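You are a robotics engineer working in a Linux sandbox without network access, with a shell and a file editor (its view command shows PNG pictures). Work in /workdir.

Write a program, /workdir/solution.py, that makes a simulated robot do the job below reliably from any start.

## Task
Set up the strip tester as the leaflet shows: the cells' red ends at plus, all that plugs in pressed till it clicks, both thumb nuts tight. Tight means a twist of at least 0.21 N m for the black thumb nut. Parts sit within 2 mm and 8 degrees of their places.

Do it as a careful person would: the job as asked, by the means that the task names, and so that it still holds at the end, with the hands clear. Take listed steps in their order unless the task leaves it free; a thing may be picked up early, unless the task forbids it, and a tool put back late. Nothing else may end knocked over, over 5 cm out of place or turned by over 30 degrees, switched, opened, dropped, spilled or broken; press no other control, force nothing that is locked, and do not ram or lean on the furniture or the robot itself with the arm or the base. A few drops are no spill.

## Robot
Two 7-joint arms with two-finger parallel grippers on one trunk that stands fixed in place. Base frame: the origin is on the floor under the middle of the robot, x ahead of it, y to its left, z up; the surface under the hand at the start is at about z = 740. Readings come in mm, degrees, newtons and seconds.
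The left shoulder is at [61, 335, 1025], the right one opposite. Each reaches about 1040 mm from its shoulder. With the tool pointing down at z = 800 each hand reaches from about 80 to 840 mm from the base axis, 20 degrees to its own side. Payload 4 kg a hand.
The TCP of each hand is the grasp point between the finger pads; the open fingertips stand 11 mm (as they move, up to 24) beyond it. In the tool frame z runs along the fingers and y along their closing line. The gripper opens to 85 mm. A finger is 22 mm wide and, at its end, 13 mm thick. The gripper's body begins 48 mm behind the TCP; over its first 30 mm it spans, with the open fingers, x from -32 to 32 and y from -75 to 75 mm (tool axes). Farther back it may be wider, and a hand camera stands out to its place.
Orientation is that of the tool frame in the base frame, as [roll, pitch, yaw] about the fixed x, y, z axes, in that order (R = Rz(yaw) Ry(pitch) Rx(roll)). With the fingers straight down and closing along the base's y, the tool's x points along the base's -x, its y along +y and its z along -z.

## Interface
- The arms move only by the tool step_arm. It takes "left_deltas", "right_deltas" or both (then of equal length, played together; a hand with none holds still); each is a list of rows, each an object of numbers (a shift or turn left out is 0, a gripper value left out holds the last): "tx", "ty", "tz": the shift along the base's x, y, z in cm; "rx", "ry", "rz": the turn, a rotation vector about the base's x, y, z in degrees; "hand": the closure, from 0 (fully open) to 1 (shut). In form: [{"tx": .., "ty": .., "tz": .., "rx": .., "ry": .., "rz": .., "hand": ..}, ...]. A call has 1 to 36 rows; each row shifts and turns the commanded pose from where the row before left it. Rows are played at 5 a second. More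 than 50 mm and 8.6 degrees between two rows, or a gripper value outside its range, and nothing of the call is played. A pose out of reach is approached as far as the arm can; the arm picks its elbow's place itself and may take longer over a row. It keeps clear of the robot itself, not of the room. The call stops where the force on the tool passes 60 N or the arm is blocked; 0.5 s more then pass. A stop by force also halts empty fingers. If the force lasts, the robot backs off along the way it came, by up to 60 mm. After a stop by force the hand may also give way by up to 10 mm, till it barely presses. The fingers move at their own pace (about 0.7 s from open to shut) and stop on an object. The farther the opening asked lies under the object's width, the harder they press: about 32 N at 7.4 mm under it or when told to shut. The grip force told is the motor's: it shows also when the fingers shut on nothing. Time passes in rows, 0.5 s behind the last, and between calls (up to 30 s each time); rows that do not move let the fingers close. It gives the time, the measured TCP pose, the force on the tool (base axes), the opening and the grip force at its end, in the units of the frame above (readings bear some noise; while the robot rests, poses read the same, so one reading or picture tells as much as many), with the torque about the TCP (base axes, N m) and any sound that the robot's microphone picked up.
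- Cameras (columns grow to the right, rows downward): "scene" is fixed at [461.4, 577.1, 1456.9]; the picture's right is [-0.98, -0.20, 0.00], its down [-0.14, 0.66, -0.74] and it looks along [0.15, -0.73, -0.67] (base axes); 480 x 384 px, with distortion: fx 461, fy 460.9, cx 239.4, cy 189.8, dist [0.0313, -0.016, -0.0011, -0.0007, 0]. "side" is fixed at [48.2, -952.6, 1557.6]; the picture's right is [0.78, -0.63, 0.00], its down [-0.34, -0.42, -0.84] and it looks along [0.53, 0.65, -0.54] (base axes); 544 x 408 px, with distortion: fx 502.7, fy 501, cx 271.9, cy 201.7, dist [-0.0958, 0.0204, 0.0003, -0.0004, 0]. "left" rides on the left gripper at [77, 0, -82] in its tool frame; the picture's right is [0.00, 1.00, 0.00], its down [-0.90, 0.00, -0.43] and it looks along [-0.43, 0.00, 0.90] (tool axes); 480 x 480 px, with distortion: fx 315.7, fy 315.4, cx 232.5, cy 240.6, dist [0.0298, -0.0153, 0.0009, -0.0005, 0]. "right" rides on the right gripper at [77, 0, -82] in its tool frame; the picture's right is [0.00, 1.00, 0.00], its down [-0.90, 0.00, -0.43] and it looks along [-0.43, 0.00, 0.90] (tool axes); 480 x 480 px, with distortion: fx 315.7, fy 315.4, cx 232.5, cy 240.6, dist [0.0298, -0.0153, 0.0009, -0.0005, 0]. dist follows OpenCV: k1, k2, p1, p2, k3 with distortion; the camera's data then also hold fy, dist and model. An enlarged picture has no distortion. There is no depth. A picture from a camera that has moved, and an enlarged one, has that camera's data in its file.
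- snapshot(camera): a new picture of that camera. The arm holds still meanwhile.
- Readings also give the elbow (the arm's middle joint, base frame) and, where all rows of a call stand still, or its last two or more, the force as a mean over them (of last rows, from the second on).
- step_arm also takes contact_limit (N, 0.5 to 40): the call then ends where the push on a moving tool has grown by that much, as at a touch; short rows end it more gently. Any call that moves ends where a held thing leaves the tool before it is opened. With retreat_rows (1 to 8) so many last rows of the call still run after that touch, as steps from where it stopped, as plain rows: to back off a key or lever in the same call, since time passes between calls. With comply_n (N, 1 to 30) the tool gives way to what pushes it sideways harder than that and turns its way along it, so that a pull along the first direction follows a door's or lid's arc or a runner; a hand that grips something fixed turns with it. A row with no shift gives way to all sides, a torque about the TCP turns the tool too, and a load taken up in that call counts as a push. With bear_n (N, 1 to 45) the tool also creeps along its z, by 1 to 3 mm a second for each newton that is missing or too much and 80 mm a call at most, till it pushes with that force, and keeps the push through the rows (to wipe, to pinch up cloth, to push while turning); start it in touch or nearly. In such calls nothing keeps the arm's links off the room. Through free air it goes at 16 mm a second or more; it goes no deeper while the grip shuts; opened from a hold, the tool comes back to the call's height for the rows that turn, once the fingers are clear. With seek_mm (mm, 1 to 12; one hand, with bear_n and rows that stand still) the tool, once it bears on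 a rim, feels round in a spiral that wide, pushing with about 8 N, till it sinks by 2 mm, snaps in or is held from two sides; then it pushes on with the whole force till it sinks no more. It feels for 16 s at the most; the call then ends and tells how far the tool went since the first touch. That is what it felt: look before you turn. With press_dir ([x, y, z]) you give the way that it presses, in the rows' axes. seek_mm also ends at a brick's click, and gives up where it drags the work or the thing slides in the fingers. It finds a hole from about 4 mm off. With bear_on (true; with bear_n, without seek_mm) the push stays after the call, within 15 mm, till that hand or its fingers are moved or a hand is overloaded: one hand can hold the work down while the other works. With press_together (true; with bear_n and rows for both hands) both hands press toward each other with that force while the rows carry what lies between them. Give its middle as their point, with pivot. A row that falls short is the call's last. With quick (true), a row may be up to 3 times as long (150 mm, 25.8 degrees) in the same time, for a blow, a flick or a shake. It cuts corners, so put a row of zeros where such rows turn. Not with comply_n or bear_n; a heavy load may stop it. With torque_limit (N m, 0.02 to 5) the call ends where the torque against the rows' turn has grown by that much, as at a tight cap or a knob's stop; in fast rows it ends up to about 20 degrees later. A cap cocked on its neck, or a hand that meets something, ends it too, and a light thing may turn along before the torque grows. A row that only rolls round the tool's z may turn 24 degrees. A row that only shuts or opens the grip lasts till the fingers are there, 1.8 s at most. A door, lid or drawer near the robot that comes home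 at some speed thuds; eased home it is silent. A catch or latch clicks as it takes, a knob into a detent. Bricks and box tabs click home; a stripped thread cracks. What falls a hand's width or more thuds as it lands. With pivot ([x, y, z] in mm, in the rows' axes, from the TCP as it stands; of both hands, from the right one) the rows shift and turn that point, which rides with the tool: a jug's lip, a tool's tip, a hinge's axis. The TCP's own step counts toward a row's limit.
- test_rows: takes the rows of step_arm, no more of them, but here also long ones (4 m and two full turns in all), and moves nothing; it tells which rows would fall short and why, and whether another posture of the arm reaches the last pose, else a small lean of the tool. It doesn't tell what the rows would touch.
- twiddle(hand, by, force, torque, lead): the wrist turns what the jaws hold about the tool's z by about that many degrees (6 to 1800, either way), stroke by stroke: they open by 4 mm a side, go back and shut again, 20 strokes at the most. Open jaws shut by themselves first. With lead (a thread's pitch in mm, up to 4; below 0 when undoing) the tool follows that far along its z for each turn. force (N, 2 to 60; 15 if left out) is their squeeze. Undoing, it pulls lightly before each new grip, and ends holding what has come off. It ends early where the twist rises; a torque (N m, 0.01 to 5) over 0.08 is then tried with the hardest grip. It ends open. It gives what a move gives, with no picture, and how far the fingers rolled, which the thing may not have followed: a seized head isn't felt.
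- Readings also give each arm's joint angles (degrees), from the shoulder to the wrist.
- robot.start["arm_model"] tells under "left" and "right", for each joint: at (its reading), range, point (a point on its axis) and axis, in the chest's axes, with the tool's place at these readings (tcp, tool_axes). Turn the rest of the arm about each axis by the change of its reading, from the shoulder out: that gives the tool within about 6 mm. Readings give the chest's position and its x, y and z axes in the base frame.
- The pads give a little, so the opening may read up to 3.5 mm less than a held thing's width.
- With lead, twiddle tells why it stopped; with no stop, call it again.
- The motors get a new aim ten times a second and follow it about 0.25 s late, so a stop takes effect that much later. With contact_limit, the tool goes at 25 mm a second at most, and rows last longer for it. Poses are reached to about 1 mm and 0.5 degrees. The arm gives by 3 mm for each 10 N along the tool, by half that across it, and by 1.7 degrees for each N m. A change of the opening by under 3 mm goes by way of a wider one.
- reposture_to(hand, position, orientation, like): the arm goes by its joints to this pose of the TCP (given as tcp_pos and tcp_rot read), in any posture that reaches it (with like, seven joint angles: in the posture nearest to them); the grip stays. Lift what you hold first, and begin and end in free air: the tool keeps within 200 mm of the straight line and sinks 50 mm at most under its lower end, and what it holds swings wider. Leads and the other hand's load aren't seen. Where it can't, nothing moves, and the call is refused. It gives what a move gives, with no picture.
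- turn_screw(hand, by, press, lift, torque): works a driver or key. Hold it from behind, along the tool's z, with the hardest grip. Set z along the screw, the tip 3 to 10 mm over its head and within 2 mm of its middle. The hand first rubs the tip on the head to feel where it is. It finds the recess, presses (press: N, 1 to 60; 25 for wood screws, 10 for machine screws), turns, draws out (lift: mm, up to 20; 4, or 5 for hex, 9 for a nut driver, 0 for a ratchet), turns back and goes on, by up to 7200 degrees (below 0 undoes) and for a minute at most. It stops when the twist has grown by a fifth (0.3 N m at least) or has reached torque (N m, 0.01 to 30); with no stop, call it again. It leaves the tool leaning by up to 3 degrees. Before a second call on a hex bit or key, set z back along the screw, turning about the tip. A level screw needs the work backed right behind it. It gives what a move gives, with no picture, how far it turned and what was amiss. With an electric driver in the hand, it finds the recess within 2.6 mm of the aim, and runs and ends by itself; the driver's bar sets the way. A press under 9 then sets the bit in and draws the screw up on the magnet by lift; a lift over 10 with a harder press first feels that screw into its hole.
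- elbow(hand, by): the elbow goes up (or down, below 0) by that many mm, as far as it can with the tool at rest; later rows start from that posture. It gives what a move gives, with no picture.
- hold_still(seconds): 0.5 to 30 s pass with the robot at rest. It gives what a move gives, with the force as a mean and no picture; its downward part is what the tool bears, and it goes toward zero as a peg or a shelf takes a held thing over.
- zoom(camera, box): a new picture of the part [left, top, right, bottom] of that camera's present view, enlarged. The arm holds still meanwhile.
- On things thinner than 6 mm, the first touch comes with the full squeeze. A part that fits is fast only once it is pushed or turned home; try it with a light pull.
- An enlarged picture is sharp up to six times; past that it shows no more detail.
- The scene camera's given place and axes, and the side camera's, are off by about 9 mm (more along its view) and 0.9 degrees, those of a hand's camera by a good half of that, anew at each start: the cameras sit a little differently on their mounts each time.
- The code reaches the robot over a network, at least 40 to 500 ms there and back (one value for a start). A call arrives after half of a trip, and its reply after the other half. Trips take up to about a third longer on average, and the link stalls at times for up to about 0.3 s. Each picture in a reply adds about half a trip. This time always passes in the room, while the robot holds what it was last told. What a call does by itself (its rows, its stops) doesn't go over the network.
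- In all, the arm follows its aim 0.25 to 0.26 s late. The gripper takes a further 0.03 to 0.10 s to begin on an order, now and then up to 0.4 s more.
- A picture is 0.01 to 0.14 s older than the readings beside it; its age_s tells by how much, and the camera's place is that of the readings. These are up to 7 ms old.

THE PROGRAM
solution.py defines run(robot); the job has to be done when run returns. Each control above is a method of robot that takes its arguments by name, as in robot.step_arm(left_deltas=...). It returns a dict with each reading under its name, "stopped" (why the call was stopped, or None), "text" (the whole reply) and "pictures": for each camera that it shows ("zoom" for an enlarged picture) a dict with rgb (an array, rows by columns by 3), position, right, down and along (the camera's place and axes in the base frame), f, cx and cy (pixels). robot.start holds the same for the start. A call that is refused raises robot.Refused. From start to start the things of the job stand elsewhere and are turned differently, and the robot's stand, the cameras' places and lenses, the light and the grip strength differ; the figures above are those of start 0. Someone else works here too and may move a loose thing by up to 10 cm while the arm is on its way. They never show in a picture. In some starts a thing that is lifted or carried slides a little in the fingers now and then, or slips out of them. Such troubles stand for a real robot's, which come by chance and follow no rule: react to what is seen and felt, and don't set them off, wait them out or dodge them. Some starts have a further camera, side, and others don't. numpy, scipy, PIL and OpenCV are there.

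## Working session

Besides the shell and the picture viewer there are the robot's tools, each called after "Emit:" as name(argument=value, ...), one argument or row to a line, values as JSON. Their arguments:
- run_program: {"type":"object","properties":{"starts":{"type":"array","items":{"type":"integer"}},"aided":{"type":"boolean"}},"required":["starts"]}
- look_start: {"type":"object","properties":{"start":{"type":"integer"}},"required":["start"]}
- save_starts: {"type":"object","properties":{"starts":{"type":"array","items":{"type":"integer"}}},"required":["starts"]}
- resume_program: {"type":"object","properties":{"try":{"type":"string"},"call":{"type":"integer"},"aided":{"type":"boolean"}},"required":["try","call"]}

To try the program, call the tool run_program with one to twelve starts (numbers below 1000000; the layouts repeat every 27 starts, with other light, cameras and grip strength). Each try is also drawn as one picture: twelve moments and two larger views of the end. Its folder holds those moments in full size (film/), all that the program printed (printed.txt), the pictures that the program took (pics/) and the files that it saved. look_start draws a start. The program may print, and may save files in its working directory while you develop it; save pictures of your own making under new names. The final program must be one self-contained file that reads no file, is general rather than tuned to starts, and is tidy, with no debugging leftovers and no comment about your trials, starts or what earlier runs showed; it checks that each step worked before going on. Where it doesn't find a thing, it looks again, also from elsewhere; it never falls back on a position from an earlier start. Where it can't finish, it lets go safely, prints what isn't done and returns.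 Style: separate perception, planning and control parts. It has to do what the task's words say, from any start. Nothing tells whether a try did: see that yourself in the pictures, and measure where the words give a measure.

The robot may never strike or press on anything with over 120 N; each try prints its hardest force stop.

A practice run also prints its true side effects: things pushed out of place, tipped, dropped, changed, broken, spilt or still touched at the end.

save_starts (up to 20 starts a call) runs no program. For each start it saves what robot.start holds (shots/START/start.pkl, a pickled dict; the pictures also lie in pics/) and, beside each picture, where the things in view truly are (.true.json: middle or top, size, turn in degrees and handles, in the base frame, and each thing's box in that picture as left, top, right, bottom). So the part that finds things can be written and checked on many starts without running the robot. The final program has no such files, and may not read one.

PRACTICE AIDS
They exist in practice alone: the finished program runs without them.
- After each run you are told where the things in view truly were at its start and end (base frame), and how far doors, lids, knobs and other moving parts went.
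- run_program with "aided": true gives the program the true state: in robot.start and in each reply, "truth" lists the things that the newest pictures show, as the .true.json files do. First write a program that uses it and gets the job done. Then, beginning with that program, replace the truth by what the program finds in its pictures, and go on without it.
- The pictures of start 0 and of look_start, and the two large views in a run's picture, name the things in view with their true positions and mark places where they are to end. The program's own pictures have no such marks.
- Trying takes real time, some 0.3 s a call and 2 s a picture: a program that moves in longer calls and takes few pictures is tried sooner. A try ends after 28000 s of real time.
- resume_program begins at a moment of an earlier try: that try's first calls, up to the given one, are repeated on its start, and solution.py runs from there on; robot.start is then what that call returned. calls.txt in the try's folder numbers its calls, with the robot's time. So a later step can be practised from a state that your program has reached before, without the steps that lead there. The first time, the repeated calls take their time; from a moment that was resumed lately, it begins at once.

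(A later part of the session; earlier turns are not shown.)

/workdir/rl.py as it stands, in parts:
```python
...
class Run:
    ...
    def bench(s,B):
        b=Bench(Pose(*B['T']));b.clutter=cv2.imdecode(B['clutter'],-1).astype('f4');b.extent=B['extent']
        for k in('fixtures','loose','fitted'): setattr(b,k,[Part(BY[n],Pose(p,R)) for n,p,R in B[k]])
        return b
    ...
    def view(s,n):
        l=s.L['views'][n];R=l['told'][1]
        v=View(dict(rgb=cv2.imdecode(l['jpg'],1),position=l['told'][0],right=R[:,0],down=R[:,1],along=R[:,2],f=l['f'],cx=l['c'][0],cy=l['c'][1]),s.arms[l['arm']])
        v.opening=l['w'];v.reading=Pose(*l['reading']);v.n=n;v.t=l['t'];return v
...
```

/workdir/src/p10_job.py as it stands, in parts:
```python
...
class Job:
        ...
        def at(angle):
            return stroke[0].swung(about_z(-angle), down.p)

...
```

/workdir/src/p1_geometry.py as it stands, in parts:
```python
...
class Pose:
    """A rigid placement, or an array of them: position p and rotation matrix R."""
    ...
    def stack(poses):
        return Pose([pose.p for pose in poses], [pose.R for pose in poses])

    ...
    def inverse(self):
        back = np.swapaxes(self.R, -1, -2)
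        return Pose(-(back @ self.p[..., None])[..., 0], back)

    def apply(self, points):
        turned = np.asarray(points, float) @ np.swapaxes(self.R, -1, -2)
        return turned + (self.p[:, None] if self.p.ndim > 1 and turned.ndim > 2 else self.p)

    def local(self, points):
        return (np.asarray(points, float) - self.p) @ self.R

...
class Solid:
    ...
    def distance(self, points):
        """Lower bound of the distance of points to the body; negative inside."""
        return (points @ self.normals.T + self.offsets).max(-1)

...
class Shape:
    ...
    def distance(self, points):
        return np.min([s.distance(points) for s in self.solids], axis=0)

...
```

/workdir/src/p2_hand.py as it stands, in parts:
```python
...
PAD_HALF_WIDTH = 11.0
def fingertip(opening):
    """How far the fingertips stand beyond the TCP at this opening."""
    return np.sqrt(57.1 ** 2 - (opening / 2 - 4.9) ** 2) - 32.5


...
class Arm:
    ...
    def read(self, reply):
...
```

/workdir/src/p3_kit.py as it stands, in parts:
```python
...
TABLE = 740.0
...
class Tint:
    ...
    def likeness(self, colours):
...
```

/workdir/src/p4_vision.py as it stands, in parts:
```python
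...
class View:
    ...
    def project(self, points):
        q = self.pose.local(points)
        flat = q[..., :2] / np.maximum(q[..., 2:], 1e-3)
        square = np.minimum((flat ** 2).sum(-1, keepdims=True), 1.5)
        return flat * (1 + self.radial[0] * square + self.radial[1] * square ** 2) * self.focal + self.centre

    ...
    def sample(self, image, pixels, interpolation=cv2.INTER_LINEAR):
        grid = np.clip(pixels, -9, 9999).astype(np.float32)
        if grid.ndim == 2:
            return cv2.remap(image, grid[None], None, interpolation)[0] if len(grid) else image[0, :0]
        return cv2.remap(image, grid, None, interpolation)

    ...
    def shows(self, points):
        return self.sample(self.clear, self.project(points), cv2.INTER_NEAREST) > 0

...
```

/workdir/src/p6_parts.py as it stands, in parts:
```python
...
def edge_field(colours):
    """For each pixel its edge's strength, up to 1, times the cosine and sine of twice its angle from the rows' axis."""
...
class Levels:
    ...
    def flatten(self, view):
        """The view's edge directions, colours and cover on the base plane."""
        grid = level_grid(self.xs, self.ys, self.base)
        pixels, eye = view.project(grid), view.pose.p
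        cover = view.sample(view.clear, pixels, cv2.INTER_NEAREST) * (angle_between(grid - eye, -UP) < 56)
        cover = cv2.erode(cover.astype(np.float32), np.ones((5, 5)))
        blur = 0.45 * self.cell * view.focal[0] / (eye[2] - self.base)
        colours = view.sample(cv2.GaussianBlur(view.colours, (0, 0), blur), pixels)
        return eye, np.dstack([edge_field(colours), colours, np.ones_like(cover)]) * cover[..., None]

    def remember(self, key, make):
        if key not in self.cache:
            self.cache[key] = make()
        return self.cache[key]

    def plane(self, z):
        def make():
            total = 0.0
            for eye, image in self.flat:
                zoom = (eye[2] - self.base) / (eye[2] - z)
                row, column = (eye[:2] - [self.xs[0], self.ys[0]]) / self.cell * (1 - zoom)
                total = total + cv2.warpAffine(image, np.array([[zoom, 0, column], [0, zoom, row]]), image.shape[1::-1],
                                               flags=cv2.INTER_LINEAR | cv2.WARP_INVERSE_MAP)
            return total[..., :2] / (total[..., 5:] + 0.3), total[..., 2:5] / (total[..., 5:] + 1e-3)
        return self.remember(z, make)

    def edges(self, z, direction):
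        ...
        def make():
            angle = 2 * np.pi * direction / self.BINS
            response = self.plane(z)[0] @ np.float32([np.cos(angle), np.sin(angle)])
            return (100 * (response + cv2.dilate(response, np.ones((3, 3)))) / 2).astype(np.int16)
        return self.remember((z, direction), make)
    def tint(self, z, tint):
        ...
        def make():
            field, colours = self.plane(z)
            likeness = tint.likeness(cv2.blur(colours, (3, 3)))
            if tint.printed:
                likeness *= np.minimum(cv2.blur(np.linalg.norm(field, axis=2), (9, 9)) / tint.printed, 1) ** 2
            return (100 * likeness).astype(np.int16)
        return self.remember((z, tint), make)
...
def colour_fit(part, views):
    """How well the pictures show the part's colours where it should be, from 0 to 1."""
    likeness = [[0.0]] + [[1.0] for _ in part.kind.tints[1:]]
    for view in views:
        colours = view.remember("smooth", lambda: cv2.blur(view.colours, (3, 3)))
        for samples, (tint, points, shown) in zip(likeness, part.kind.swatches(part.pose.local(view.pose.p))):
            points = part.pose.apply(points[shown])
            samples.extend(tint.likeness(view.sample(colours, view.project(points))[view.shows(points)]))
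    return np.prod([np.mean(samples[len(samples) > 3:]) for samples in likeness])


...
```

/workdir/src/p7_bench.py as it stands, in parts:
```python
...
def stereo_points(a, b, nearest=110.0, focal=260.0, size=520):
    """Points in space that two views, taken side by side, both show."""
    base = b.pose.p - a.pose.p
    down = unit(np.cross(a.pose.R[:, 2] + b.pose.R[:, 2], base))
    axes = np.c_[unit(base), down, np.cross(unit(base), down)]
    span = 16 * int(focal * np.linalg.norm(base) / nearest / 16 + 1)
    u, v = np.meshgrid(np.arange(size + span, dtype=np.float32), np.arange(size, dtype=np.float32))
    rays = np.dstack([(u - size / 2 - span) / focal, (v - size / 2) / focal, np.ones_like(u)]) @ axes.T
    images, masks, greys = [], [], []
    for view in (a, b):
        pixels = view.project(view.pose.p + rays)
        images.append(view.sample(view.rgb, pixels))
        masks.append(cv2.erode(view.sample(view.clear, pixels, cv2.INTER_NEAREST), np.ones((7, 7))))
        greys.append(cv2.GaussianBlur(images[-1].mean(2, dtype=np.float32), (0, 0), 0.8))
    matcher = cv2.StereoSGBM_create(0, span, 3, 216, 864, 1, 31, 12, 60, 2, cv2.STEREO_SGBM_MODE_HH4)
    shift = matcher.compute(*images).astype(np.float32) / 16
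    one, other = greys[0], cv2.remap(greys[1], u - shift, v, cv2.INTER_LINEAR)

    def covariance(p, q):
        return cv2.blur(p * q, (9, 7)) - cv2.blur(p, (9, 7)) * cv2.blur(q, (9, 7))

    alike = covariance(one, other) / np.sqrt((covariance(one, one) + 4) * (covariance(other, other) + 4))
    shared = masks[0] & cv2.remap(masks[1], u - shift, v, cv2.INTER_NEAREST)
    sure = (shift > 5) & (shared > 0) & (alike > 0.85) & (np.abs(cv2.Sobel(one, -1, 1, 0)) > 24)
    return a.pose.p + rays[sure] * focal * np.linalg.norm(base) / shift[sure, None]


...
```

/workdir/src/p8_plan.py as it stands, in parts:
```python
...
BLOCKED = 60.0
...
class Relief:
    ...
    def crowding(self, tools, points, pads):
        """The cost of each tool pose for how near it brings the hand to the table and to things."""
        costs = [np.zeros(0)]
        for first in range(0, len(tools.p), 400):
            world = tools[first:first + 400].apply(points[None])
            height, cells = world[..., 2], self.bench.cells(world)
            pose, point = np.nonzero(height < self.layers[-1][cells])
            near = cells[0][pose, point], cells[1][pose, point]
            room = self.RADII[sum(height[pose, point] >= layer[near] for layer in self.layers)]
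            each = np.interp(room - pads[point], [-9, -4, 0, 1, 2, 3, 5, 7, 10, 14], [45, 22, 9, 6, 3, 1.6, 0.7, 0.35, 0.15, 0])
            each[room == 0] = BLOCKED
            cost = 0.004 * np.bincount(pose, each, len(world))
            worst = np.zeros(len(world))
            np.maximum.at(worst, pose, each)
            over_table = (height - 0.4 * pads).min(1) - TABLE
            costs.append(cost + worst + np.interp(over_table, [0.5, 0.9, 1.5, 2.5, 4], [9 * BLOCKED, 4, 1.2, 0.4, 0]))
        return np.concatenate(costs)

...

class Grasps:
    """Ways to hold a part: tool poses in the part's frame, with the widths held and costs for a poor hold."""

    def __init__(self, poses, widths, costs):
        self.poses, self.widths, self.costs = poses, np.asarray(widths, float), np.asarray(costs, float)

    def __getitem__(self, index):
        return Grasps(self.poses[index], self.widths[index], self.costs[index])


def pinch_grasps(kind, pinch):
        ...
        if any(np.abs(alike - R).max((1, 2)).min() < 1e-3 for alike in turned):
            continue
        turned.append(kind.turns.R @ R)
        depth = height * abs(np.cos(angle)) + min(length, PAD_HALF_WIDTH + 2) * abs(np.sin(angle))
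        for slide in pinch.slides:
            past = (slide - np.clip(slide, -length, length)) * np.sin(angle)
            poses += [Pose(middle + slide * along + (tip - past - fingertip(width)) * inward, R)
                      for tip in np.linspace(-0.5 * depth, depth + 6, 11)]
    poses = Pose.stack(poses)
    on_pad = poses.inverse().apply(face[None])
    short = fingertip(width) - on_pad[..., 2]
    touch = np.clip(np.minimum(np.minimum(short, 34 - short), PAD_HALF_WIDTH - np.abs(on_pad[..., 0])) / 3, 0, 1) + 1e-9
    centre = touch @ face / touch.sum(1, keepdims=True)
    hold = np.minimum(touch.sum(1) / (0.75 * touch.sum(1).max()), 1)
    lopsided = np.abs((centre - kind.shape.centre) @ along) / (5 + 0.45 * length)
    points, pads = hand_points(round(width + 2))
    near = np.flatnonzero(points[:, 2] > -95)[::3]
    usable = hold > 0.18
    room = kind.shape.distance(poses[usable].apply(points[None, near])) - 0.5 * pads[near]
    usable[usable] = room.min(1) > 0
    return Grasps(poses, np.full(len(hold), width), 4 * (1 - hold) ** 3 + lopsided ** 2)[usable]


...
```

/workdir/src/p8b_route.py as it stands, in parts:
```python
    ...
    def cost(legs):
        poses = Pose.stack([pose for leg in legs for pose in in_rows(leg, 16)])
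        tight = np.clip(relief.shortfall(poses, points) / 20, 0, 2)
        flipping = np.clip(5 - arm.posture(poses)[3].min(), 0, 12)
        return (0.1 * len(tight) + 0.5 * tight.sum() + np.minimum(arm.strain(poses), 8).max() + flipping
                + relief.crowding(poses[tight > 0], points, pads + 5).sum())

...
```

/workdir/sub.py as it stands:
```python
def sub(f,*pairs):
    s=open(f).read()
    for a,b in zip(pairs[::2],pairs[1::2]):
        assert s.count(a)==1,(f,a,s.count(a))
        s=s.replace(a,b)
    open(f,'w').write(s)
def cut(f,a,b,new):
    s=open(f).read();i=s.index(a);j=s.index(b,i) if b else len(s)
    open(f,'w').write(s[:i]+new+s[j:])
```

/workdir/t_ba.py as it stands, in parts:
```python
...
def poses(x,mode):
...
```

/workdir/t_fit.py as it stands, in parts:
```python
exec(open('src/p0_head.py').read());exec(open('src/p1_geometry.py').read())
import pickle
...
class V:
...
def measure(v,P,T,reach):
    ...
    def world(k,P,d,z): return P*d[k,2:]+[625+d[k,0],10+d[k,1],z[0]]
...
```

```bash
cd /workdir && for d in runs/023*; do echo $d $(stat -c '%y' $d/solution.py $d/log.txt | cut -c12-19) $(tail -n 1 $d/log.txt | cut -c1-100); done; ps aux --sort=-rss | head -5; cat rl.py; cat t_one.py | head -30; cat src/p4_vision.py
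```

```text
runs/023_start163 00:20:47 00:22:58 66.5 . glide R 17 [ 379.4 -470.0 1031.6] y-70 l[0 0] e [-0.6 0.0 1.6] 0.3 F [-0.2 0.8 -0.1] T
runs/023_start170 00:20:15 00:22:15 63.8 . glide R 20 [ 380.2 -470.4 1029.5] y-70 l[0 0] e [ 0.2 -0.4 -0.5] 0.3 F [-0.2 0.8 0.2] T
runs/023_start172 00:20:14 00:22:04 55.3 . glide R 20 [ 378.9 -470.7 1031.9] y-70 l[0 0] e [-1.1 -0.7 1.9] 0.2 F [ 0.6 0.0 -0.4] T
runs/023_start177 00:20:46 00:22:50 50.3 . glide R 15 [ 378.0 -471.5 1030.3] y-70 l[0 0] e [-2.0 -1.5 0.3] 0.2 F [ 0.3 0.5 -0.4] T
runs/023_start178 00:20:46 00:23:03 63.5 . glide R 17 [ 379.0 -468.9 1030.6] y-70 l[0 0] e [-1.0 1.1 0.6] 0.1 F [0.4 0.4 0.9] T [ 1
runs/023_start179 00:20:49 00:22:53 53.3 . glide R 17 [ 380.3 -470.7 1029.6] y-70 l[0 0] e [ 0.3 -0.7 -0.4] 0.1 F [-0.4 0.2 -0.3] T
runs/023_start181 00:21:51 01:08:58 1615.5 park -> True
runs/023_start182 00:21:50 01:07:29 1460.1 park -> True
runs/023_start184 00:20:14 00:22:14 65.6 . glide R 20 [ 380.5 -471.5 1027.7] y-70 l[0 0] e [ 0.5 -1.5 -2.3] 0.4 F [ 1.0 -0.2 0.4] T
runs/023_start185 00:21:48 01:08:50 1539.8 park -> True
runs/023_start187 00:21:47 01:05:00 1452.1 park -> True
runs/023_start189 00:20:14 00:33:01 59.8 find v0+12 59.2s <end stop [781.8 98.8 756.0] t0 h6 s0.91> <end stop [778.3 213.2 756.0] t0
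USER       PID %CPU %MEM    VSZ   RSS TTY      STAT START   TIME COMMAND
root         1  0.6  0.3  68664 13900 ?        S<Ll Dec21   3:26 /process_api --firecracker-init --addr 0.0.0.0:2024 --max-ws-buffer-size 32768 --block-local-connections --log-vsock-port 5002 --control-vsock-port 5001 --listen-vsock-port 2024 --tcp-readiness-only --auth-required
agent     6439  0.0  0.1   7112  4232 ?        R    01:10   0:00 ps aux --sort=-rss
agent      790  0.0  0.0   6076  3496 ?        Ss   Dec21   0:01 bash /dev/fd/3
exec(open('dev.py').read())
import sys
from truths import load
ST0=pickle.load(open('shots/0/start.pkl','rb'))
BY={k.name:k for k in [*[k for s in LEAFLET for k,_ in s],*HOLDERS]}
class Run:
    def __init__(s,d):
        d=d if os.path.exists(d) else sorted(glob.glob(f'runs/*_start{d}'))[-1];s.d=d
        L=s.L=pickle.load(open(d+'/log.pkl','rb'));s.arms={n:Arm(n,ST0) for n in('left','right')};s.fits=L['fits']
        for n,(c,o,w) in L['arms'].items(): a=s.arms[n];a.camera=Pose(*c);a.camera_offset=o;a.white=w
        if L['bench']:s.b=s.bench(L['bench'])
    def bench(s,B):
        b=Bench(Pose(*B['T']));b.clutter=cv2.imdecode(B['clutter'],-1).astype('f4');b.extent=B['extent']
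        for k in('fixtures','loose','fitted'): setattr(b,k,[Part(BY[n],Pose(p,R)) for n,p,R in B[k]])
        return b
    def hunt(s,n):
        h=s.L['hunts'][n];b=s.bench(h['bench']);V=[s.view(k) for k in h['v']]
        return likeliest(BY[h['kind']],V,h['centre'],h['reach'],b.ground(),b.solid,[Pose(*g) for g in h['guesses']]),V,b
    def hunt_pics(s,n,views=(0,2),size=300):
        h=s.L['hunts'][n];k=BY[h['kind']];V=[s.view(h['v'][i]) for i in views if i<len(h['v'])]
        if not h['found']: return [cv2.resize(v.rgb[:,:,::-1],(size,size),interpolation=cv2.INTER_AREA) for v in V]
        p=Part(k,Pose(*h['found'][0][:2]));return [crop(v,[p.placed],p.centre,k.shape.radius+20,size) for v in V]
    def view(s,n):
        l=s.L['views'][n];R=l['told'][1]
        v=View(dict(rgb=cv2.imdecode(l['jpg'],1),position=l['told'][0],right=R[:,0],down=R[:,1],along=R[:,2],f=l['f'],cx=l['c'][0],cy=l['c'][1]),s.arms[l['arm']])
        v.opening=l['w'];v.reading=Pose(*l['reading']);v.n=n;v.t=l['t'];return v
    def show(s,fits,out='v/a.png',cols=5,scale=.6):
        o=[];lab=[]
        for f in fits:
            v=s.view(f['v'][0]);o.append(overlay(v,[(BY[f['kind']].shape,Pose(*f['b']))]));lab.append(f"v{v.n} {f['by'][:7]} {f['s']:.2f}")
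        montage(o,out,cols,scale,lab)
exec(open('rl.py').read())
r=Run(sys.argv[1])
for n in map(int,sys.argv[2:]):
    p=r.L['plans'][n];b=r.bench(p['bench']);k=BY[p['kind']];A=list(r.arms.values())
    m=best_move(b,A,[q for q in b.loose if q.kind is k],[Pose(*g) for g in p['goals']],None)
    print(n,k.name,m and (round(m.cost,1),m.arm.name,m.pick.p.round(),yaw_and_lean(m.pick.R),m.width,m.goal and m.goal.p.round(),m.fitting,np.round(m.arm.posture(m.pick))))
# ======================================================================================
# Perception: pictures and the fitting of shapes to them
# ======================================================================================

class View:
    """One picture, with the camera that took it. arm is the arm that carries the camera."""

    def __init__(self, picture, arm=None):
        self.rgb = picture["rgb"]
        axes = np.array([picture["right"], picture["down"], picture["along"]], float).T
        self.told = Pose(picture["position"], Rotation.from_matrix(axes).as_matrix())
        self.focal = np.array([picture["f"], picture.get("fy", picture["f"])], float)
        self.centre = np.array([picture["cx"], picture["cy"]], float)
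        self.radial = picture.get("dist", (0.0, 0.0))[:2]
        self.size = np.array(self.rgb.shape[1::-1])
        self.arm = arm
        self.told_tool = self.told @ CAMERA_MOUNT.inverse()
        self.reading = arm.pose if arm else None
        self.opening = arm.opening if arm else None
        self.cache = {}

    @property
    def tool(self):
        return self.told_tool.shifted(-self.arm.camera_offset)

    @property
    def pose(self):
        return self.tool @ self.arm.camera if self.arm else self.told

    def project(self, points):
        q = self.pose.local(points)
        flat = q[..., :2] / np.maximum(q[..., 2:], 1e-3)
        square = np.minimum((flat ** 2).sum(-1, keepdims=True), 1.5)
        return flat * (1 + self.radial[0] * square + self.radial[1] * square ** 2) * self.focal + self.centre

    def ray(self, pixels):
        flat = (np.asarray(pixels, float) - self.centre) / self.focal
        return np.concatenate([flat, np.ones_like(flat[..., :1])], -1) @ self.pose.R.T

    def on_level(self, pixels, z):
        ray = self.ray(pixels)
        return self.pose.p + ray * (z - self.pose.p[2]) / np.minimum(ray[..., 2:], -1e-6)

    def scale(self, points):
        """Pixels per millimetre at these points."""
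        return self.focal[0] / np.maximum(self.pose.local(points)[..., 2], 1.0)

    def sample(self, image, pixels, interpolation=cv2.INTER_LINEAR):
        grid = np.clip(pixels, -9, 9999).astype(np.float32)
        if grid.ndim == 2:
            return cv2.remap(image, grid[None], None, interpolation)[0] if len(grid) else image[0, :0]
        return cv2.remap(image, grid, None, interpolation)

    def remember(self, key, make):
        if key not in self.cache:
            self.cache[key] = make()
        return self.cache[key]

    @property
    def clear(self):
        """Mask of the pixels that the camera's own fingers leave free."""
        def make():
            mask = np.ones(self.rgb.shape[:2], np.uint8)
            for spans in finger_boxes(self.opening) if self.arm else ():
                corners = list(itertools.product(*[(max(low - 0.4, -75), high + 0.4) for low, high in spans]))
                pixels = np.clip(self.project(self.tool.apply(corners)), -3e4, 3e4)
                cv2.fillConvexPoly(mask, cv2.convexHull(pixels.astype(np.int32)), 0)
            mask[:2] = mask[-2:] = mask[:, :2] = mask[:, -2:] = 0
            return mask
        return self.remember("clear", make)

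    def shows(self, points):
        return self.sample(self.clear, self.project(points), cv2.INTER_NEAREST) > 0

    @property
    def colours(self):
        """The picture, with the colour of the tester's deck as (1, 1, 1)."""
        return self.remember("colours", lambda: self.rgb / self.arm.white)

    @property
    def channels(self):
        """Brightness and two colour differences, lightly smoothed."""
        def make():
            r, g, b = np.moveaxis(self.rgb.astype(np.float32), 2, 0)
            return cv2.GaussianBlur(np.dstack([(r + g + b) / 3, r - g, (r + g) / 2 - b]), (0, 0), 0.8)
        return self.remember("channels", make)


class Edges:
    """The edges of a shape that should show in a view, and the picture's edges found beside them."""

    def __init__(self, view, shape, pose, blockers=(), outline_only=False):
        self.view = view
        eye = view.pose.p
        index, rim = shape.visible_edges(pose.local(eye))
        if outline_only:
            index, rim = index[rim], rim[rim]
        points = pose.apply(shape.points[index])
        keep = view.shows(points)
        for other, place in blockers:
            sight = unit(pose.apply(shape.centre) - eye)
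            offset = place.apply(other.centre) - eye
            if np.linalg.norm(np.cross(offset, sight)) < other.radius + shape.radius:
                keep &= ~other.hides(place.local(eye), place.local(points), -0.2)
        index, points = index[keep], points[keep]
        self.rim, self.local = rim[keep], shape.points[index]
        self.pixels, self.scale = view.project(points), view.scale(points)
        self.along = unit(view.project(points + 0.1 * shape.tangents[index] @ pose.R.T) - self.pixels)
        across = self.along[:, ::-1] * [-1, 1]
        outward = view.project(points + 0.1 * (shape.one + shape.other)[index] @ pose.R.T) - self.pixels
        self.across = across * np.where((across * outward).sum(1) < 0, -1, 1)[:, None]
        self.offset = np.zeros(len(index))
        self.found = np.zeros(len(index), bool)

    def search(self, reach, likeness=None):
        """Find the picture's edge within reach (mm) of each sample.

        With likeness, an image that is high on the thing, only its falling edges count.
        """
        if not len(self.local):
            return self
        width = max(reach * self.scale.mean(), 1.2)
        stride = max(width / 14, 1.0)
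        steps = np.arange(-int(width / stride) - 3, int(width / stride) + 4) * stride
        line = self.pixels[:, None] + self.across[:, None] * steps[:, None]
        image = self.view.channels if likeness is None else likeness
        profile = np.mean([self.view.sample(image, line + k * self.along[:, None]) for k in (-1.5, 0, 1.5)], 0)
        change = profile[:, 2:] - profile[:, :-2]
        if likeness is None:
            strength = np.linalg.norm(change, axis=2) / (profile[..., 0].mean(1, keepdims=True) + 40)
            least = 0.025
        else:
            strength, least = -change, 0.08
        free = self.view.sample(self.view.clear, line, cv2.INTER_NEAREST)
        strength = strength * free[:, 2:] * free[:, :-2]
        middle, places = strength[:, 1:-1], steps[2:-2]
        peaks = (middle >= strength[:, 2:]) & (middle > strength[:, :-2]) & (middle > least)
        merit = peaks * np.sqrt(np.maximum(middle, 0)) * np.exp(-0.5 * (places / (0.7 * width)) ** 2)
        best, rows = merit.argmax(1), np.arange(len(merit))
        before, at, after = (strength[rows, best + k] for k in range(3))
        fraction = 0.5 * (before - after) / np.minimum(before - 2 * at + after, -1e-9)
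        self.offset = places[best] + stride * np.clip(fraction, -0.5, 0.5)
        self.found = merit.max(1) > 0
        return self

    def planes(self):
        """The found samples, and normals (camera axes) of the planes of sight through their edges."""
        across = self.across[self.found]
        hit = self.pixels[self.found] + across * self.offset[self.found, None]
        depth = -(across * (hit - self.view.centre)).sum(1)
        return self.local[self.found], unit(np.c_[across * self.view.focal, depth])

    def matched(self, tolerance):
        return self.found & (np.abs(self.offset) < np.maximum(tolerance * self.scale, 0.9))


def fit_pose(shape, pose, views, spread, reaches, axes=np.eye(3), blockers=(), likeness=None):
    """Move a shape until its edges lie on those of the pictures.

    spread holds how far the pose may be off: three shifts (mm) and three turns (degrees) along axes.
    """
    spread = np.asarray(spread, float) + 1e-4
    basis = np.kron(np.eye(2), axes)
    moved = np.zeros(6)
    for reach in reaches:
        points, normals, eyes = [np.zeros((0, 3))], [np.zeros((0, 3))], [np.zeros((0, 3))]
        for view in views:
            edges = Edges(view, shape, pose, blockers, likeness is not None)
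            local, normal = edges.search(reach, likeness and likeness(view)).planes()
            points.append(local)
            normals.append(normal @ view.pose.R.T)
            eyes.append(np.tile(view.pose.p, (len(local), 1)))
        points, normals, eyes = map(np.vstack, (points, normals, eyes))
        if len(points) < 8:
            break
        for _ in range(4):
            world = pose.apply(points)
            error = ((world - eyes) * normals).sum(1)
            slope = np.c_[normals, np.radians(np.cross(world - pose.p, normals))] @ basis
            weight = 1 / (1 + (error / (0.35 * reach)) ** 2) ** 2 / (0.3 + 0.4 * reach) ** 2
            step = -np.linalg.solve(slope.T @ (slope * weight[:, None]) + np.diag(spread ** -2),
                                    slope.T @ (weight * error) + moved * spread ** -2)
            moved += step
            pose = pose.nudged(basis @ step)
    return pose


def edge_support(shape, pose, views, blockers=(), tolerance=0.5):
    """Share of a shape's edges that the pictures bear out, and the number of samples tested."""
    hits = count = 0.0
    for view in views:
        edges = Edges(view, shape, pose, blockers).search(2 * tolerance)
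        weight = np.where(edges.rim, 1.0, 0.6)
        hits += weight[edges.matched(tolerance)].sum()
        count += weight.sum()
    return hits / max(count, 1.0), count
```

```bash
cd /workdir && cp -r src src_old5 && cat src/p5_tester.py src/p6b_hunt.py; grep -n 'remember\|\.colours\|\.channels' src/p*.py | cut -c1-150
```

```text
def level_grid(xs, ys, z):
    x, y = np.meshgrid(xs, ys, indexing="ij")
    return np.dstack([x, y, np.full_like(x, z)])


def socket_tint(view, name, points):
    """How much the picture has the colour of a socket at these points, from 0 to 1."""
    r, g, b = np.moveaxis(view.sample(view.rgb, view.project(points)).astype(np.float32), -1, 0)
    tint = {"red lamp": 5 * (r - np.maximum(g, b)), "green lamp": 8 * (g - np.maximum(r, b)),
            "relay": 8 * (b - np.maximum(r, g)), "fuse": 6 * (np.minimum(r, g) - b)}[name]
    return np.clip(tint / (r + g + b + 30), 0, 1)


def spot_socket(view, name, near):
    """The middle of a socket that the view shows whole near a point, or None."""
    span = np.arange(-32.0, 33.0)
    grid = level_grid(near[0] + span, near[1] + span, near[2])
    tint = socket_tint(view, name, grid)
    blob = cv2.GaussianBlur(tint, (0, 0), 9)[14:-14, 14:-14]
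    peak = grid[14:-14, 14:-14][np.unravel_index(blob.argmax(), blob.shape)]
    around = np.linalg.norm(grid - peak, axis=2) < 20
    mask = (around & (tint > 0.6)).astype(np.uint8)
    if mask.sum() < 100 or not view.shows(grid[around]).all():
        return None
    return grid[tuple(np.round(cv2.minAreaRect(np.argwhere(mask))[0]).astype(int))]


def spot_tester(view, around, reach, cell, headings):
    """Best match of the tester's row of coloured sockets within reach of a place: (score, pose)."""
    margin = int(135 / cell)
    span = np.arange(-int(reach / cell) - margin, int(reach / cell) + margin + 1) * cell
    xs, ys = around[0] + span, around[1] + span
    grid = level_grid(xs, ys, DECK + 6)
    disc = cv2.getStructuringElement(cv2.MORPH_ELLIPSE, (2 * int(12.5 / cell) + 1,) * 2).astype(np.float32)
    tints = {name: cv2.filter2D(socket_tint(view, name, grid), -1, disc / disc.sum()).clip(0) for name in SOCKETS}
    best = (0.0, None)
    for heading in headings:
        score = 1.0
        for name, tint in tints.items():
            dx, dy, _ = about_z(heading) @ [*SOCKETS[name], 0] / cell
            score = score * cv2.warpAffine(tint, np.array([[1, 0, -dy], [0, 1, -dx]]), tint.shape[::-1])
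        score = score[margin:-margin, margin:-margin] ** 0.25
        i, j = np.unravel_index(score.argmax(), score.shape)
        if score[i, j] > best[0]:
            best = (score[i, j], Pose([xs[i + margin], ys[j + margin], DECK], about_z(heading)))
    return best


def rough_tester(views):
    """The tester's pose to a few centimetres, or None."""
    spots = sorted((spot_tester(v, (620, 0), 380, 3, range(-40, 41, 5)) for v in views), key=lambda s: -s[0])
    spots = [pose for score, pose in spots if score > 0.45]
    if not spots:
        return None
    spots = max(([q for q in spots if np.linalg.norm(q.p - p.p) < 60] for p in spots), key=len)
    return Pose(np.median([p.p for p in spots], 0), about_z(np.median([p.heading for p in spots])))


def calibrate(views, guess):
    """Find how the hand cameras sit on their mounts, and the tester's pose, from views of the tester.

    Gives that pose, or None where the tester's edges do not fit the pictures.
    """
    arms = list(dict.fromkeys(v.arm for v in views))
    for arm in arms:
        arm.camera = CAMERA_MOUNT
        arm.camera_offset = np.median([v.told_tool.p - v.reading.p for v in views if v.arm is arm], 0)
    spread = np.r_[np.tile([4, 4, 7, 0.5, 0.5, 0.5], len(arms)), 50, 50, 10]
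    moved, tester = np.zeros(len(spread)), guess

    def adjust(sightings, noise):
        nonlocal moved, tester
        for round_ in range(6):
            slopes, errors = [], []
            for view, points, normals in sightings:
                world, outward = tester.apply(points), normals @ view.pose.R.T
                seen, first = view.pose.local(world), 6 * arms.index(view.arm)
                slope = np.zeros((len(points), len(spread)))
                slope[:, first:first + 6] = -np.c_[normals, np.radians(np.cross(seen, normals))]
                slope[:, -3:] = np.c_[outward[:, :2], np.radians(np.cross(world - tester.p, outward)[:, 2])]
                slopes.append(slope)
                errors.append((seen * normals).sum(1))
            slope, error = np.vstack(slopes), np.concatenate(errors)
            weight = 1 / (1 + (error / max(noise, 1.5 * np.median(np.abs(error)))) ** 2) ** 2 / noise ** 2
            step = -np.linalg.solve(slope.T @ (slope * weight[:, None]) + np.diag(spread ** -2),
                                    slope.T @ (weight * error) + moved * spread ** -2)
            moved, tester = moved + step, tester.nudged([*step[-3:-1], 0, 0, 0, step[-1]])
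            for arm, own in zip(arms, moved[:-3].reshape(-1, 6)):
                arm.camera = CAMERA_MOUNT @ Pose(own[:3], turn(own[3:]))

    sightings = []
    for view, name in itertools.product(views, SOCKETS):
        socket = np.array([[*SOCKETS[name], 4]])
        spot = spot_socket(view, name, guess.apply(socket[0]))
        if spot is not None:
            sightings += [(view, socket, unit(np.cross(view.pose.local([spot]), axis))) for axis in np.eye(3)[:2]]
    if any(sum(view.arm is arm for view, _, _ in sightings) < 10 for arm in arms):
        return None
    adjust(sightings, 1.2)
    for reach in (4, 3, 2, 1.5, 1, 1):
        adjust([(v, *Edges(v, TESTER_MARKS, tester).search(reach).planes()) for v in views], 0.35 * reach)
    for view in views:
        view.cache.pop("clear", None)
    support = [edge_support(TESTER_MARKS, tester, [v for v in views if v.arm is arm])[0] for arm in arms]
    return tester if min(support) > 0.55 else None
@functools.lru_cache(maxsize=None)
def aspects(kind):
    """Directions all round a part; for each, the edge samples that show best from there, and which tint points show."""
    shape, k = kind.shape, np.arange(240) + 0.5
    z = 1 - 2 * k / len(k)
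    directions = np.c_[np.sqrt(1 - z * z) * np.cos(2.39996 * k), np.sqrt(1 - z * z) * np.sin(2.39996 * k), z]
    size = np.minimum([solid.radius / 10 for solid in shape.solids] + [0.8], 1)[shape.owner] ** 2
    chosen, shown = [], []
    for direction in directions:
        index, rim = shape.visible_edges(shape.centre + 400 * direction)
        axis = np.abs(shape.tangents[index]).argmax(1)
        weight = (0.4 + rim) * size[index] * np.linalg.norm(np.cross(shape.tangents[index], direction), axis=1)
        weight /= np.bincount(axis, weight)[axis] ** 0.4 + 1e-6
        shown.append([swatch[2] for swatch in kind.swatches(shape.centre + 400 * direction)])
        chosen.append(index[np.searchsorted(np.cumsum(weight), (np.arange(32) + 0.5) / 32 * weight.sum())])
    return (directions, np.float32(shape.points - shape.centre)[chosen], np.float32(shape.tangents)[chosen],
            [np.float32(masks) for masks in zip(*shown)])


class Hunt:
    """A search for a part that may lie in any attitude: many poses are drawn, scored in all views, and bred.

    The poses place the part's middle, not its origin. ground gives the height of what lies under points, if it rests.
    """

    def __init__(self, kind, views, centre, ground=None):
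        self.kind, self.ground, self.random = kind, ground, np.random.default_rng(0)
        self.maps = [self.prepare(view, centre) for view in views]

    def prepare(self, view, centre):
        """The camera's matrix and eye, and images of cover, tints and edges (blurred three ways), a millimetre to a pixel."""
        size = int(PICTURE_SIZE * min(1 / view.scale(centre), 1))
        colours, clear = (cv2.resize(image, (size, size), interpolation=cv2.INTER_AREA) for image in (view.colours, view.clear))
        clear = cv2.erode(clear, np.ones((3, 3)), borderValue=0).astype(np.float32)
        field = edge_field(cv2.GaussianBlur(colours, (0, 0), 0.6)) * clear[..., None]
        fields = [cv2.GaussianBlur(field, (0, 0), blur) * (0.5 + blur) for blur in (3, 1.8, 1)]
        fields = [(f / np.maximum(np.linalg.norm(f, axis=2, keepdims=True), 1)).view(np.complex64).ravel() for f in fields]
        tints = [(cv2.GaussianBlur(tint.likeness(colours), (0, 0), 1.5) * clear).ravel() for tint, _ in self.kind.tints]
        lens = np.c_[np.diag(view.focal), view.centre + 0.5] * size / PICTURE_SIZE
        return np.vstack([lens, UP]) @ view.pose.R.T, view.pose.p, size, clear.ravel(), tints, fields

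    @staticmethod
    def pixels(points, size):
        """Columns, rows and flat indices of points that were put through a camera's matrix."""
        u, v = (points[..., k] / np.maximum(points[..., 2], 1) for k in (0, 1))
        return u, v, np.clip(v, 0, size - 1).astype(np.int32) * size + np.clip(u, 0, size - 1).astype(np.int32)

    def glow(self, points):
        """How much the views agree that points have the part's main colour."""
        total = cover = 0.0
        for matrix, eye, size, clear, tints, _ in self.maps:
            index = self.pixels((points - eye) @ matrix.T, size)[2]
            total, cover = total + tints[0][index], cover + clear[index]
        return total / (cover + 0.5)

    def score(self, poses, level):
        """How well poses fit the views, with the edges at one level of sharpness."""
        kind = self.kind
        directions, points, tangents, shown = aspects(kind)
        sums = np.zeros((len(kind.tints) + 1, 2, len(poses.p)))
        for matrix, eye, size, clear, tints, fields in self.maps:
            aspect = (np.einsum("ni,nij->nj", eye - poses.p, poses.R) @ directions.T).argmax(1)
            axes = np.swapaxes(matrix @ poses.R, 1, 2).astype(np.float32)
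            middle = ((poses.p - eye) @ matrix.T).astype(np.float32)[:, None]
            u, v, index = self.pixels(points[aspect] @ axes + middle, size)
            along = tangents[aspect] @ axes
            across = (along[..., 0] - u * along[..., 2]) + 1j * (along[..., 1] - v * along[..., 2])
            response = (fields[level][index] * across * across).real / (across.real ** 2 + across.imag ** 2 + 1e-6)
            sums[0] += response.mean(1), clear[index].mean(1)
            for k, (_, inside) in enumerate(kind.tints):
                index = self.pixels((inside - kind.shape.centre).astype(np.float32) @ axes + middle, size)[2]
                sums[k + 1] += (tints[k][index] * shown[k][aspect]).sum(1), (clear[index] * shown[k][aspect]).sum(1)
        sums[2:, 0] += 1
        fits = sums[1:, 0] / (sums[1:, 1] + 1)
        colour = (0.1 + 0.9 * fits[0]) * np.prod(0.35 + 0.65 * fits[1:], axis=0)
        return sums[0, 0] / (sums[0, 1] + 0.8) * colour / (1 + (self.sinking(poses) / 9) ** 2 if self.ground else 1)

    def sinking(self, poses):
        """How deep poses put the part into the ground; below zero where they leave it in the air."""
        body = poses.apply(self.kind.body[None] - self.kind.shape.centre)
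        return (self.ground(body) - body[..., 2]).max(1)

    def draw(self, spots, count):
        """Random poses that rest on the ground near the spots: half of them in any attitude, the others nearly flat."""
        kind, random = self.kind, self.random
        rests = np.array([rest.R for rest in [kind.upright, *kind.tumbles]])[random.integers(len(kind.tumbles) + 1, size=count)]
        sway = np.minimum(25 / kind.gyration, 3) * random.choice([0.02, 0.15, 0.5, 1], (count, 1)) * random.normal(size=(count, 3))
        R = Rotation.from_rotvec(random.uniform(0, 2 * np.pi, (count, 1)) * UP).as_matrix() @ rests @ Rotation.from_rotvec(sway).as_matrix()
        poses = Pose(np.c_[spots[random.integers(len(spots), size=count)] + random.uniform(-2, 2, (count, 2)), np.zeros(count)], R)
        return poses.shifted(self.sinking(poses)[:, None] * UP)

    def breed(self, poses, level, step):
        """Each pose or the best of its variations, by about step millimetres; and the scores."""
        noise = self.random.normal(size=(len(poses.p), 12, 6)) * self.random.uniform(0.2, 1, (len(poses.p), 12, 1)) * step
        noise[:, 0] = 0
        R = poses.R[:, None] @ Rotation.from_rotvec((noise[..., 3:] / self.kind.gyration).reshape(-1, 3)).as_matrix().reshape(-1, 12, 3, 3)
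        shift = (poses.R[:, None] @ (noise[..., :3] * (1 + np.ptp(self.kind.body, axis=0) / 80))[..., None])[..., 0] * 0.7
        brood = Pose((poses.p[:, None] + shift).reshape(-1, 3), R.reshape(-1, 3, 3))
        scores = self.scores(brood, level).reshape(-1, 12)
        return brood[12 * np.arange(len(scores)) + scores.argmax(1)], scores.max(1)

    def scores(self, poses, level):
        return np.concatenate([self.score(poses[first:first + 2000], level) for first in range(0, len(poses.p), 2000)])

    def fittest(self, poses, scores, count):
        """The best poses, but only one of those that are nearly alike, and not all from one place."""
        order = np.argsort(-scores)[:20 * count]
        axes = poses.R[order] * (np.abs(self.kind.turns.R.diagonal(0, 1, 2)).min(0) > 0.9) * self.kind.gyration[::-1]
        keys = np.c_[poses.p[order], np.abs(axes).reshape(-1, 9), 9 * np.sign(axes[:, :, 2])] / 6
        order = order[np.sort(np.unique(keys.round(), axis=0, return_index=True)[1])]
        crowd, merit = collections.Counter(), []
        for index, key in zip(order, map(tuple, (poses.p[order, :2] / 30).round())):
            crowd[key] += 1
            merit.append(scores[index] / (1 + crowd[key] / count))
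        return poses[order[np.argsort(merit)[::-1][:count]]]

    def run(self, centre, reach):
        """The likeliest poses of the part within reach of a place."""
        grid = level_grid(*[np.arange(c - reach, c + reach + 1, 3) for c in centre[:2]], 0).reshape(-1, 3)
        glow = np.max([self.glow(grid + (self.ground(grid) + lift)[:, None] * UP) for lift in (4, 10, 17, 25, 35)], axis=0)
        spots = grid[glow > 0.55 * glow.max(), :2]
        if glow.max() < 0.25:
            return []
        poses = [self.draw(spots, 10000) for _ in range(int(np.clip(len(spots) / 25, 6, 40)))]
        poses = Pose(np.vstack([batch.p for batch in poses]), np.vstack([batch.R for batch in poses]))
        scores = self.scores(poses, 0)
        for count, level, step in [(3000, 0, 4), (2000, 0, 3.5), (1200, 0, 3), (800, 1, 2.5), (500, 1, 2), (300, 1, 2), (200, 1, 1.5),
                                   (120, 2, 1.5), (80, 2, 1), (60, 2, 1), (60, 2, 0.7)]:
            poses, scores = self.breed(self.fittest(poses, scores, count), level, step)
        poses = self.fittest(poses, scores, 12) @ Pose(-self.kind.shape.centre)
        return [poses[k] for k in range(len(poses.p))]


def steady(part, ground):
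    """Whether the part rests on the ground without sinking in, with its middle between the places where it touches."""
    overturn = Pose([0, 0, 2000], turn([180, 0, 0]))
    under = Part(part.kind, overturn @ part.pose).tops
    under = overturn.local(under[under[:, 2] > 0])
    gaps = under[:, 2] - np.array([ground(under + [x, y, 0]) for x, y in both_signs(3, 3)])
    touching = under[gaps.min(0) < 3, :2].astype(np.float32)
    return (len(touching) > 0 and gaps.max(0).min() > -3
            and cv2.pointPolygonTest(cv2.convexHull(touching), tuple(part.centre[:2]), True) > -2)


def likeliest(kind, views, centre, reach, ground, known, guesses=()):
    """Where the views may show such a part within reach of a place, apart from the known things: the best first."""
    if len(views) < 2:
        return []
    flat = Levels(views, centre, [reach + kind.shape.radius] * 2).candidates(kind, [kind.upright, *kind.tumbles, *kind.perches], 30)
    flat = [pose for _, pose in flat if not any(map(Part(kind, pose).overlaps, known))][:4]
    blockers = [thing.placed for thing in known]
    parts = [settle(Part(kind, pose), views, blockers) for pose in [*guesses, *flat, *Hunt(kind, views, centre, ground).run(centre, reach)]]
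    for part in parts:
        part.score *= 1 if laid_flat(kind, part.pose) else 0.87 if steady(part, ground) else 0.75
    found = []
    for part in sorted(parts, key=lambda part: -part.score):
        if part.score > FOUND and not any(map(part.overlaps, known + found)):
            found.append(part)
    return found


def seen_in_hand(held, view):
    """The held part as a view shows it. Where it doesn't fit well, it's looked for as if it had slid in the fingers."""
    kind, shape, tool = held.kind, held.kind.shape, view.tool
    down = unit(-tool.R[2] * [1, 0, 1])
    axes = tool.R @ turn_between(UP, down)

    def fitted(guess, across, along, swing):
        pose = fit_pose(shape, tool @ guess, [view], [across, 0.3, along, 0.5, swing, 0.5], (1.5, 1, 0.7), axes)
        support, samples = edge_support(shape, pose, [view], (), 0.6)
        return Held(kind, tool.inverse() @ pose, support if samples > 15 else 1.0)

    def merit(other):
        shift = other.centre - held.centre
        return other.score - min(0.01 * (other.pose.gap(held.pose)[1] + abs(shift @ down) + 6 * np.linalg.norm(np.cross(shift, down))), 0.3)

    seen = fitted(held.pose, 1, 0.6, 2)
    if seen.score > 0.92:
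        return seen
    pad = np.array([0, 0, fingertip(held.width) - 5])
    swung = Pose.stack([held.pose.swung(turn([0, angle, 0]), pad) for angle in np.arange(-180, 180, 120 / max(shape.radius, 20))])
    shifts = lattice(range(-16, 17, 2), [0], range(-6, 27, 2))
    slid = Pose((swung.p[:, None] + shifts).reshape(-1, 3), np.repeat(swung.R, len(shifts), 0))
    scores = Hunt(kind, [view], tool.apply(held.centre)).scores(tool @ slid @ Pose(shape.centre), 1)
    others = ([fitted(held.pose.shifted(depth * down), 0.3, 1, 2) for depth in (2, 4, 6, 8, 10, 13)]
              + [fitted(slid[k], 3, 3, 6) for k in np.argsort(-scores)[:10]])
    return max([seen, *[other for other in others if other.score > 0.85]], key=merit)
src/p4_vision.py:54:    def remember(self, key, make):
src/p4_vision.py:70:        return self.remember("clear", make)
src/p4_vision.py:78:        return self.remember("colours", lambda: self.rgb / self.arm.white)
src/p4_vision.py:86:        return self.remember("channels", make)
src/p4_vision.py:126:        image = self.view.channels if likeness is None else likeness
src/p6_parts.py:45:        colours = view.sample(cv2.GaussianBlur(view.colours, (0, 0), blur), pixels)
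src/p6_parts.py:48:    def remember(self, key, make):
src/p6_parts.py:62:        return self.remember(z, make)
src/p6_parts.py:70:        return self.remember((z, direction), make)
src/p6_parts.py:80:        return self.remember((z, tint), make)
src/p6_parts.py:184:        colours = view.remember("smooth", lambda: cv2.blur(view.colours, (3, 3)))
src/p6b_hunt.py:33:        colours, clear = (cv2.resize(image, (size, size), interpolation=cv2.INTER_AREA) for image in (view.colours, view.clear))
```

```bash
cd /workdir && cat > /tmp/e.py <<'EOF'
exec(open('sub.py').read())
sub('src/p1_geometry.py','''    def local(self, points):
''','''    def measure(self, points, function):
        """For an array of poses, a function of the points as each of them places them; in batches, to spare memory."""
        size = 200000 // len(points) + 1
        return np.concatenate([function(self[first:first + size].apply(points[None])) for first in range(0, len(self.p), size)] or [[]])

    def local(self, points):
''')
sub('src/p4_vision.py','''        return self.remember("colours", lambda: self.rgb / self.arm.white)
''','''        return self.rgb / self.arm.white
''')
sub('src/p6_parts.py','''        colours = view.remember("smooth", lambda: cv2.blur(view.colours, (3, 3)))
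''','''        smooth = view.remember("smooth", lambda: cv2.blur(view.rgb, (3, 3)))
''','''tint.likeness(view.sample(colours, view.project(points))[view.shows(points)])''','''tint.likeness(view.sample(smooth, view.project(points))[view.shows(points)] / view.arm.white)''',
'''        """The view's edge directions, colours and cover on the base plane."""
''','''        """The view's eye; and its edge directions, colours and cover on the part of the base plane that it shows."""
''','''        return eye, np.dstack([edge_field(colours), colours, np.ones_like(cover)]) * cover[..., None]
''','''        image = np.dstack([edge_field(colours), colours, np.ones_like(cover)]) * cover[..., None]
        left, top, width, height = cv2.boundingRect(cover.astype(np.uint8))
        return eye, (top, left), (4000 * image[top:top + height + 1, left:left + width + 1]).astype(np.int16)
''','''            total = 0.0
            for eye, image in self.flat:
                zoom = (eye[2] - self.base) / (eye[2] - z)
                row, column = (eye[:2] - [self.xs[0], self.ys[0]]) / self.cell * (1 - zoom)
                total = total + cv2.warpAffine(image, np.array([[zoom, 0, column], [0, zoom, row]]), image.shape[1::-1],
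                                               flags=cv2.INTER_LINEAR | cv2.WARP_INVERSE_MAP)
            return total[..., :2] / (total[..., 5:] + 0.3), total[..., 2:5] / (total[..., 5:] + 1e-3)
        return self.remember(z, make)
''','''            total = np.zeros((len(self.xs), len(self.ys), 6), np.float32)
            for eye, corner, image in self.flat:
                zoom = (eye[2] - self.base) / (eye[2] - z)
                row, column = (eye[:2] - [self.xs[0], self.ys[0]]) / self.cell * (1 - zoom) - corner
                total += cv2.warpAffine(image, np.array([[zoom, 0, column], [0, zoom, row]]), total.shape[1::-1],
                                        flags=cv2.INTER_LINEAR | cv2.WARP_INVERSE_MAP)
            return np.float16(total[..., :2] / (total[..., 5:] + 1200)), np.float16(total[..., 2:5] / (total[..., 5:] + 4))
        return [np.float32(image) for image in self.remember(z, make)]
''','''    def plane(self, z):
''','''    def plane(self, z):
        """The views' mean edge directions and colours at a height."""
''','''(100 * (response + cv2.dilate(response, np.ones((3, 3)))) / 2).astype(np.int16)''','''(100 * (response + cv2.dilate(response, np.ones((3, 3)))) / 2).astype(np.int8)''',
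'''(100 * likeness).astype(np.int16)''','''(100 * likeness).astype(np.int8)''')
sub('src/p7_bench.py','''    shift = matcher.compute(*images).astype(np.float32) / 16
''','''    bands = [matcher.compute(*[image[max(top - 15, 0):top + 80] for image in images])[min(top, 15):][:65] for top in range(0, size, 65)]
    shift = np.vstack(bands).astype(np.float32) / 16
''')
cut('src/p8_plan.py','''        costs = [np.zeros(0)]
        for first in range(0, len(tools.p), 400):''','''class Grasps:''','''        def cost(world):
            height, cells = world[..., 2], self.bench.cells(world)
            pose, point = np.nonzero(height < self.layers[-1][cells])
            near = cells[0][pose, point], cells[1][pose, point]
            room = self.RADII[sum(height[pose, point] >= layer[near] for layer in self.layers)]
            each = np.interp(room - pads[point], [-9, -4, 0, 1, 2, 3, 5, 7, 10, 14], [45, 22, 9, 6, 3, 1.6, 0.7, 0.35, 0.15, 0])
            each[room == 0] = BLOCKED
            worst = np.zeros(len(world))
            np.maximum.at(worst, pose, each)
            over_table = (height - 0.4 * pads).min(1) - TABLE
            return (0.004 * np.bincount(pose, each, len(world)) + worst
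                    + np.interp(over_table, [0.5, 0.9, 1.5, 2.5, 4], [9 * BLOCKED, 4, 1.2, 0.4, 0]))

        return tools.measure(points, cost)

    def shortfall(self, tools, points, margin=20):
        """How far tool poses must rise for the points that ride with them to pass everything by a margin."""
        def rise(world):
            return (np.maximum(layer[self.bench.cells(world)], TABLE + 0.7 * margin) - world[..., 2]).max(-1)

        layer = self.layers[np.searchsorted(self.RADII, margin)]
        return tools.measure(points, rise) if tools.p.ndim > 1 else rise(tools.apply(points))


''')
cut('src/p8_plan.py','''    poses = Pose.stack(poses)
    on_pad''','''    lopsided =''','''    poses = Pose.stack(poses)

    def contact(on_pad):
        short = fingertip(width) - on_pad[..., 2]
        touch = np.clip(np.minimum(np.minimum(short, 34 - short), PAD_HALF_WIDTH - np.abs(on_pad[..., 0])) / 3, 0, 1) + 1e-9
        return np.c_[touch @ face, touch.sum(1)]

    moment, area = np.hsplit(poses.inverse().measure(face, contact), [3])
    centre, hold = moment / area, np.minimum(area[:, 0] / (0.75 * area.max()), 1)
''')
sub('src/p8_plan.py','''    room = kind.shape.distance(poses[usable].apply(points[None, near])) - 0.5 * pads[near]
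    usable[usable] = room.min(1) > 0
''','''    usable[usable] = poses[usable].measure(points[near], lambda placed: (kind.shape.distance(placed) - 0.5 * pads[near]).min(1)) > 0
''')
EOF
python3 /tmp/e.py; export OMP_NUM_THREADS=1 OPENBLAS_NUM_THREADS=1; python3 t_mem.py 166
```

```text
start          now 0 peak 0 rss 90 maxrss 90 t 2.0
views          now 27 peak 27 rss 118 maxrss 118 t 2.2
{(480, 480, 3)}
calibrate      now 67 peak 73 rss 170 maxrss 170 t 6.2
parts          now 79 peak 185 rss 260 maxrss 287 t 63.5
[('cell', 388, -194, 748, np.float64(0.68)), ('cell', 620, -184, 747, np.float64(0.62)), ('end stop', 418, 40, 756, np.float64(0.74)), ('end stop', 673, 264, 756, np.float64(0.85)), ('fuse', 534, -135, 752, np.float64(0.77)), ('green lamp', 540, 52, 753, np.float64(0.71)), ('press plate', 485, 150, 755, np.float64(0.89)), ('probe block', 372, 112, 753, np.float64(0.77)), ('probe block', 410, 247, 753, np.float64(0.8)), ('probe block', 421, 109, 753, np.float64(0.79)), ('probe block', 544, 234, 753, np.float64(0.73)), ('probe block', 600, 284, 753, np.float64(0.78)), ('probe block', 603, 197, 753, np.float64(0.73)), ('red lamp', 461, -283, 753, np.float64(0.88)), ('relay', 413, -120, 758, np.float64(0.9)), ('sample strip', 483, -61, 755, np.float64(0.79)), ('spacer sleeve', 538, -50, 756, np.float64(0.81)), ('spacer sleeve', 633, -254, 757, np.float64(0.83)), ('thumb nut', 692, -217, 748, np.float64(0.85)), ('thumb nut', 780, -233, 748, np.float64(0.73))]
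holders        now 79 peak 91 rss 260 maxrss 287 t 69.7
clutter        now 81 peak 143 rss 288 maxrss 320 t 89.0
plan be block  now 26 peak 101 rss 288 maxrss 320 t 94.0
plan be block  now 27 peak 136 rss 288 maxrss 320 t 128.4
plan end stop  now 27 peak 103 rss 289 maxrss 320 t 132.0
plan le strip  now 27 peak 103 rss 289 maxrss 320 t 138.0
plan r sleeve  now 28 peak 169 rss 289 maxrss 393 t 145.7
hunt be block  now 28 peak 125 rss 290 maxrss 393 t 179.4
hunt be block  now 28 peak 83 rss 290 maxrss 393 t 202.5
hunt be block  now 28 peak 84 rss 290 maxrss 393 t 222.4
```

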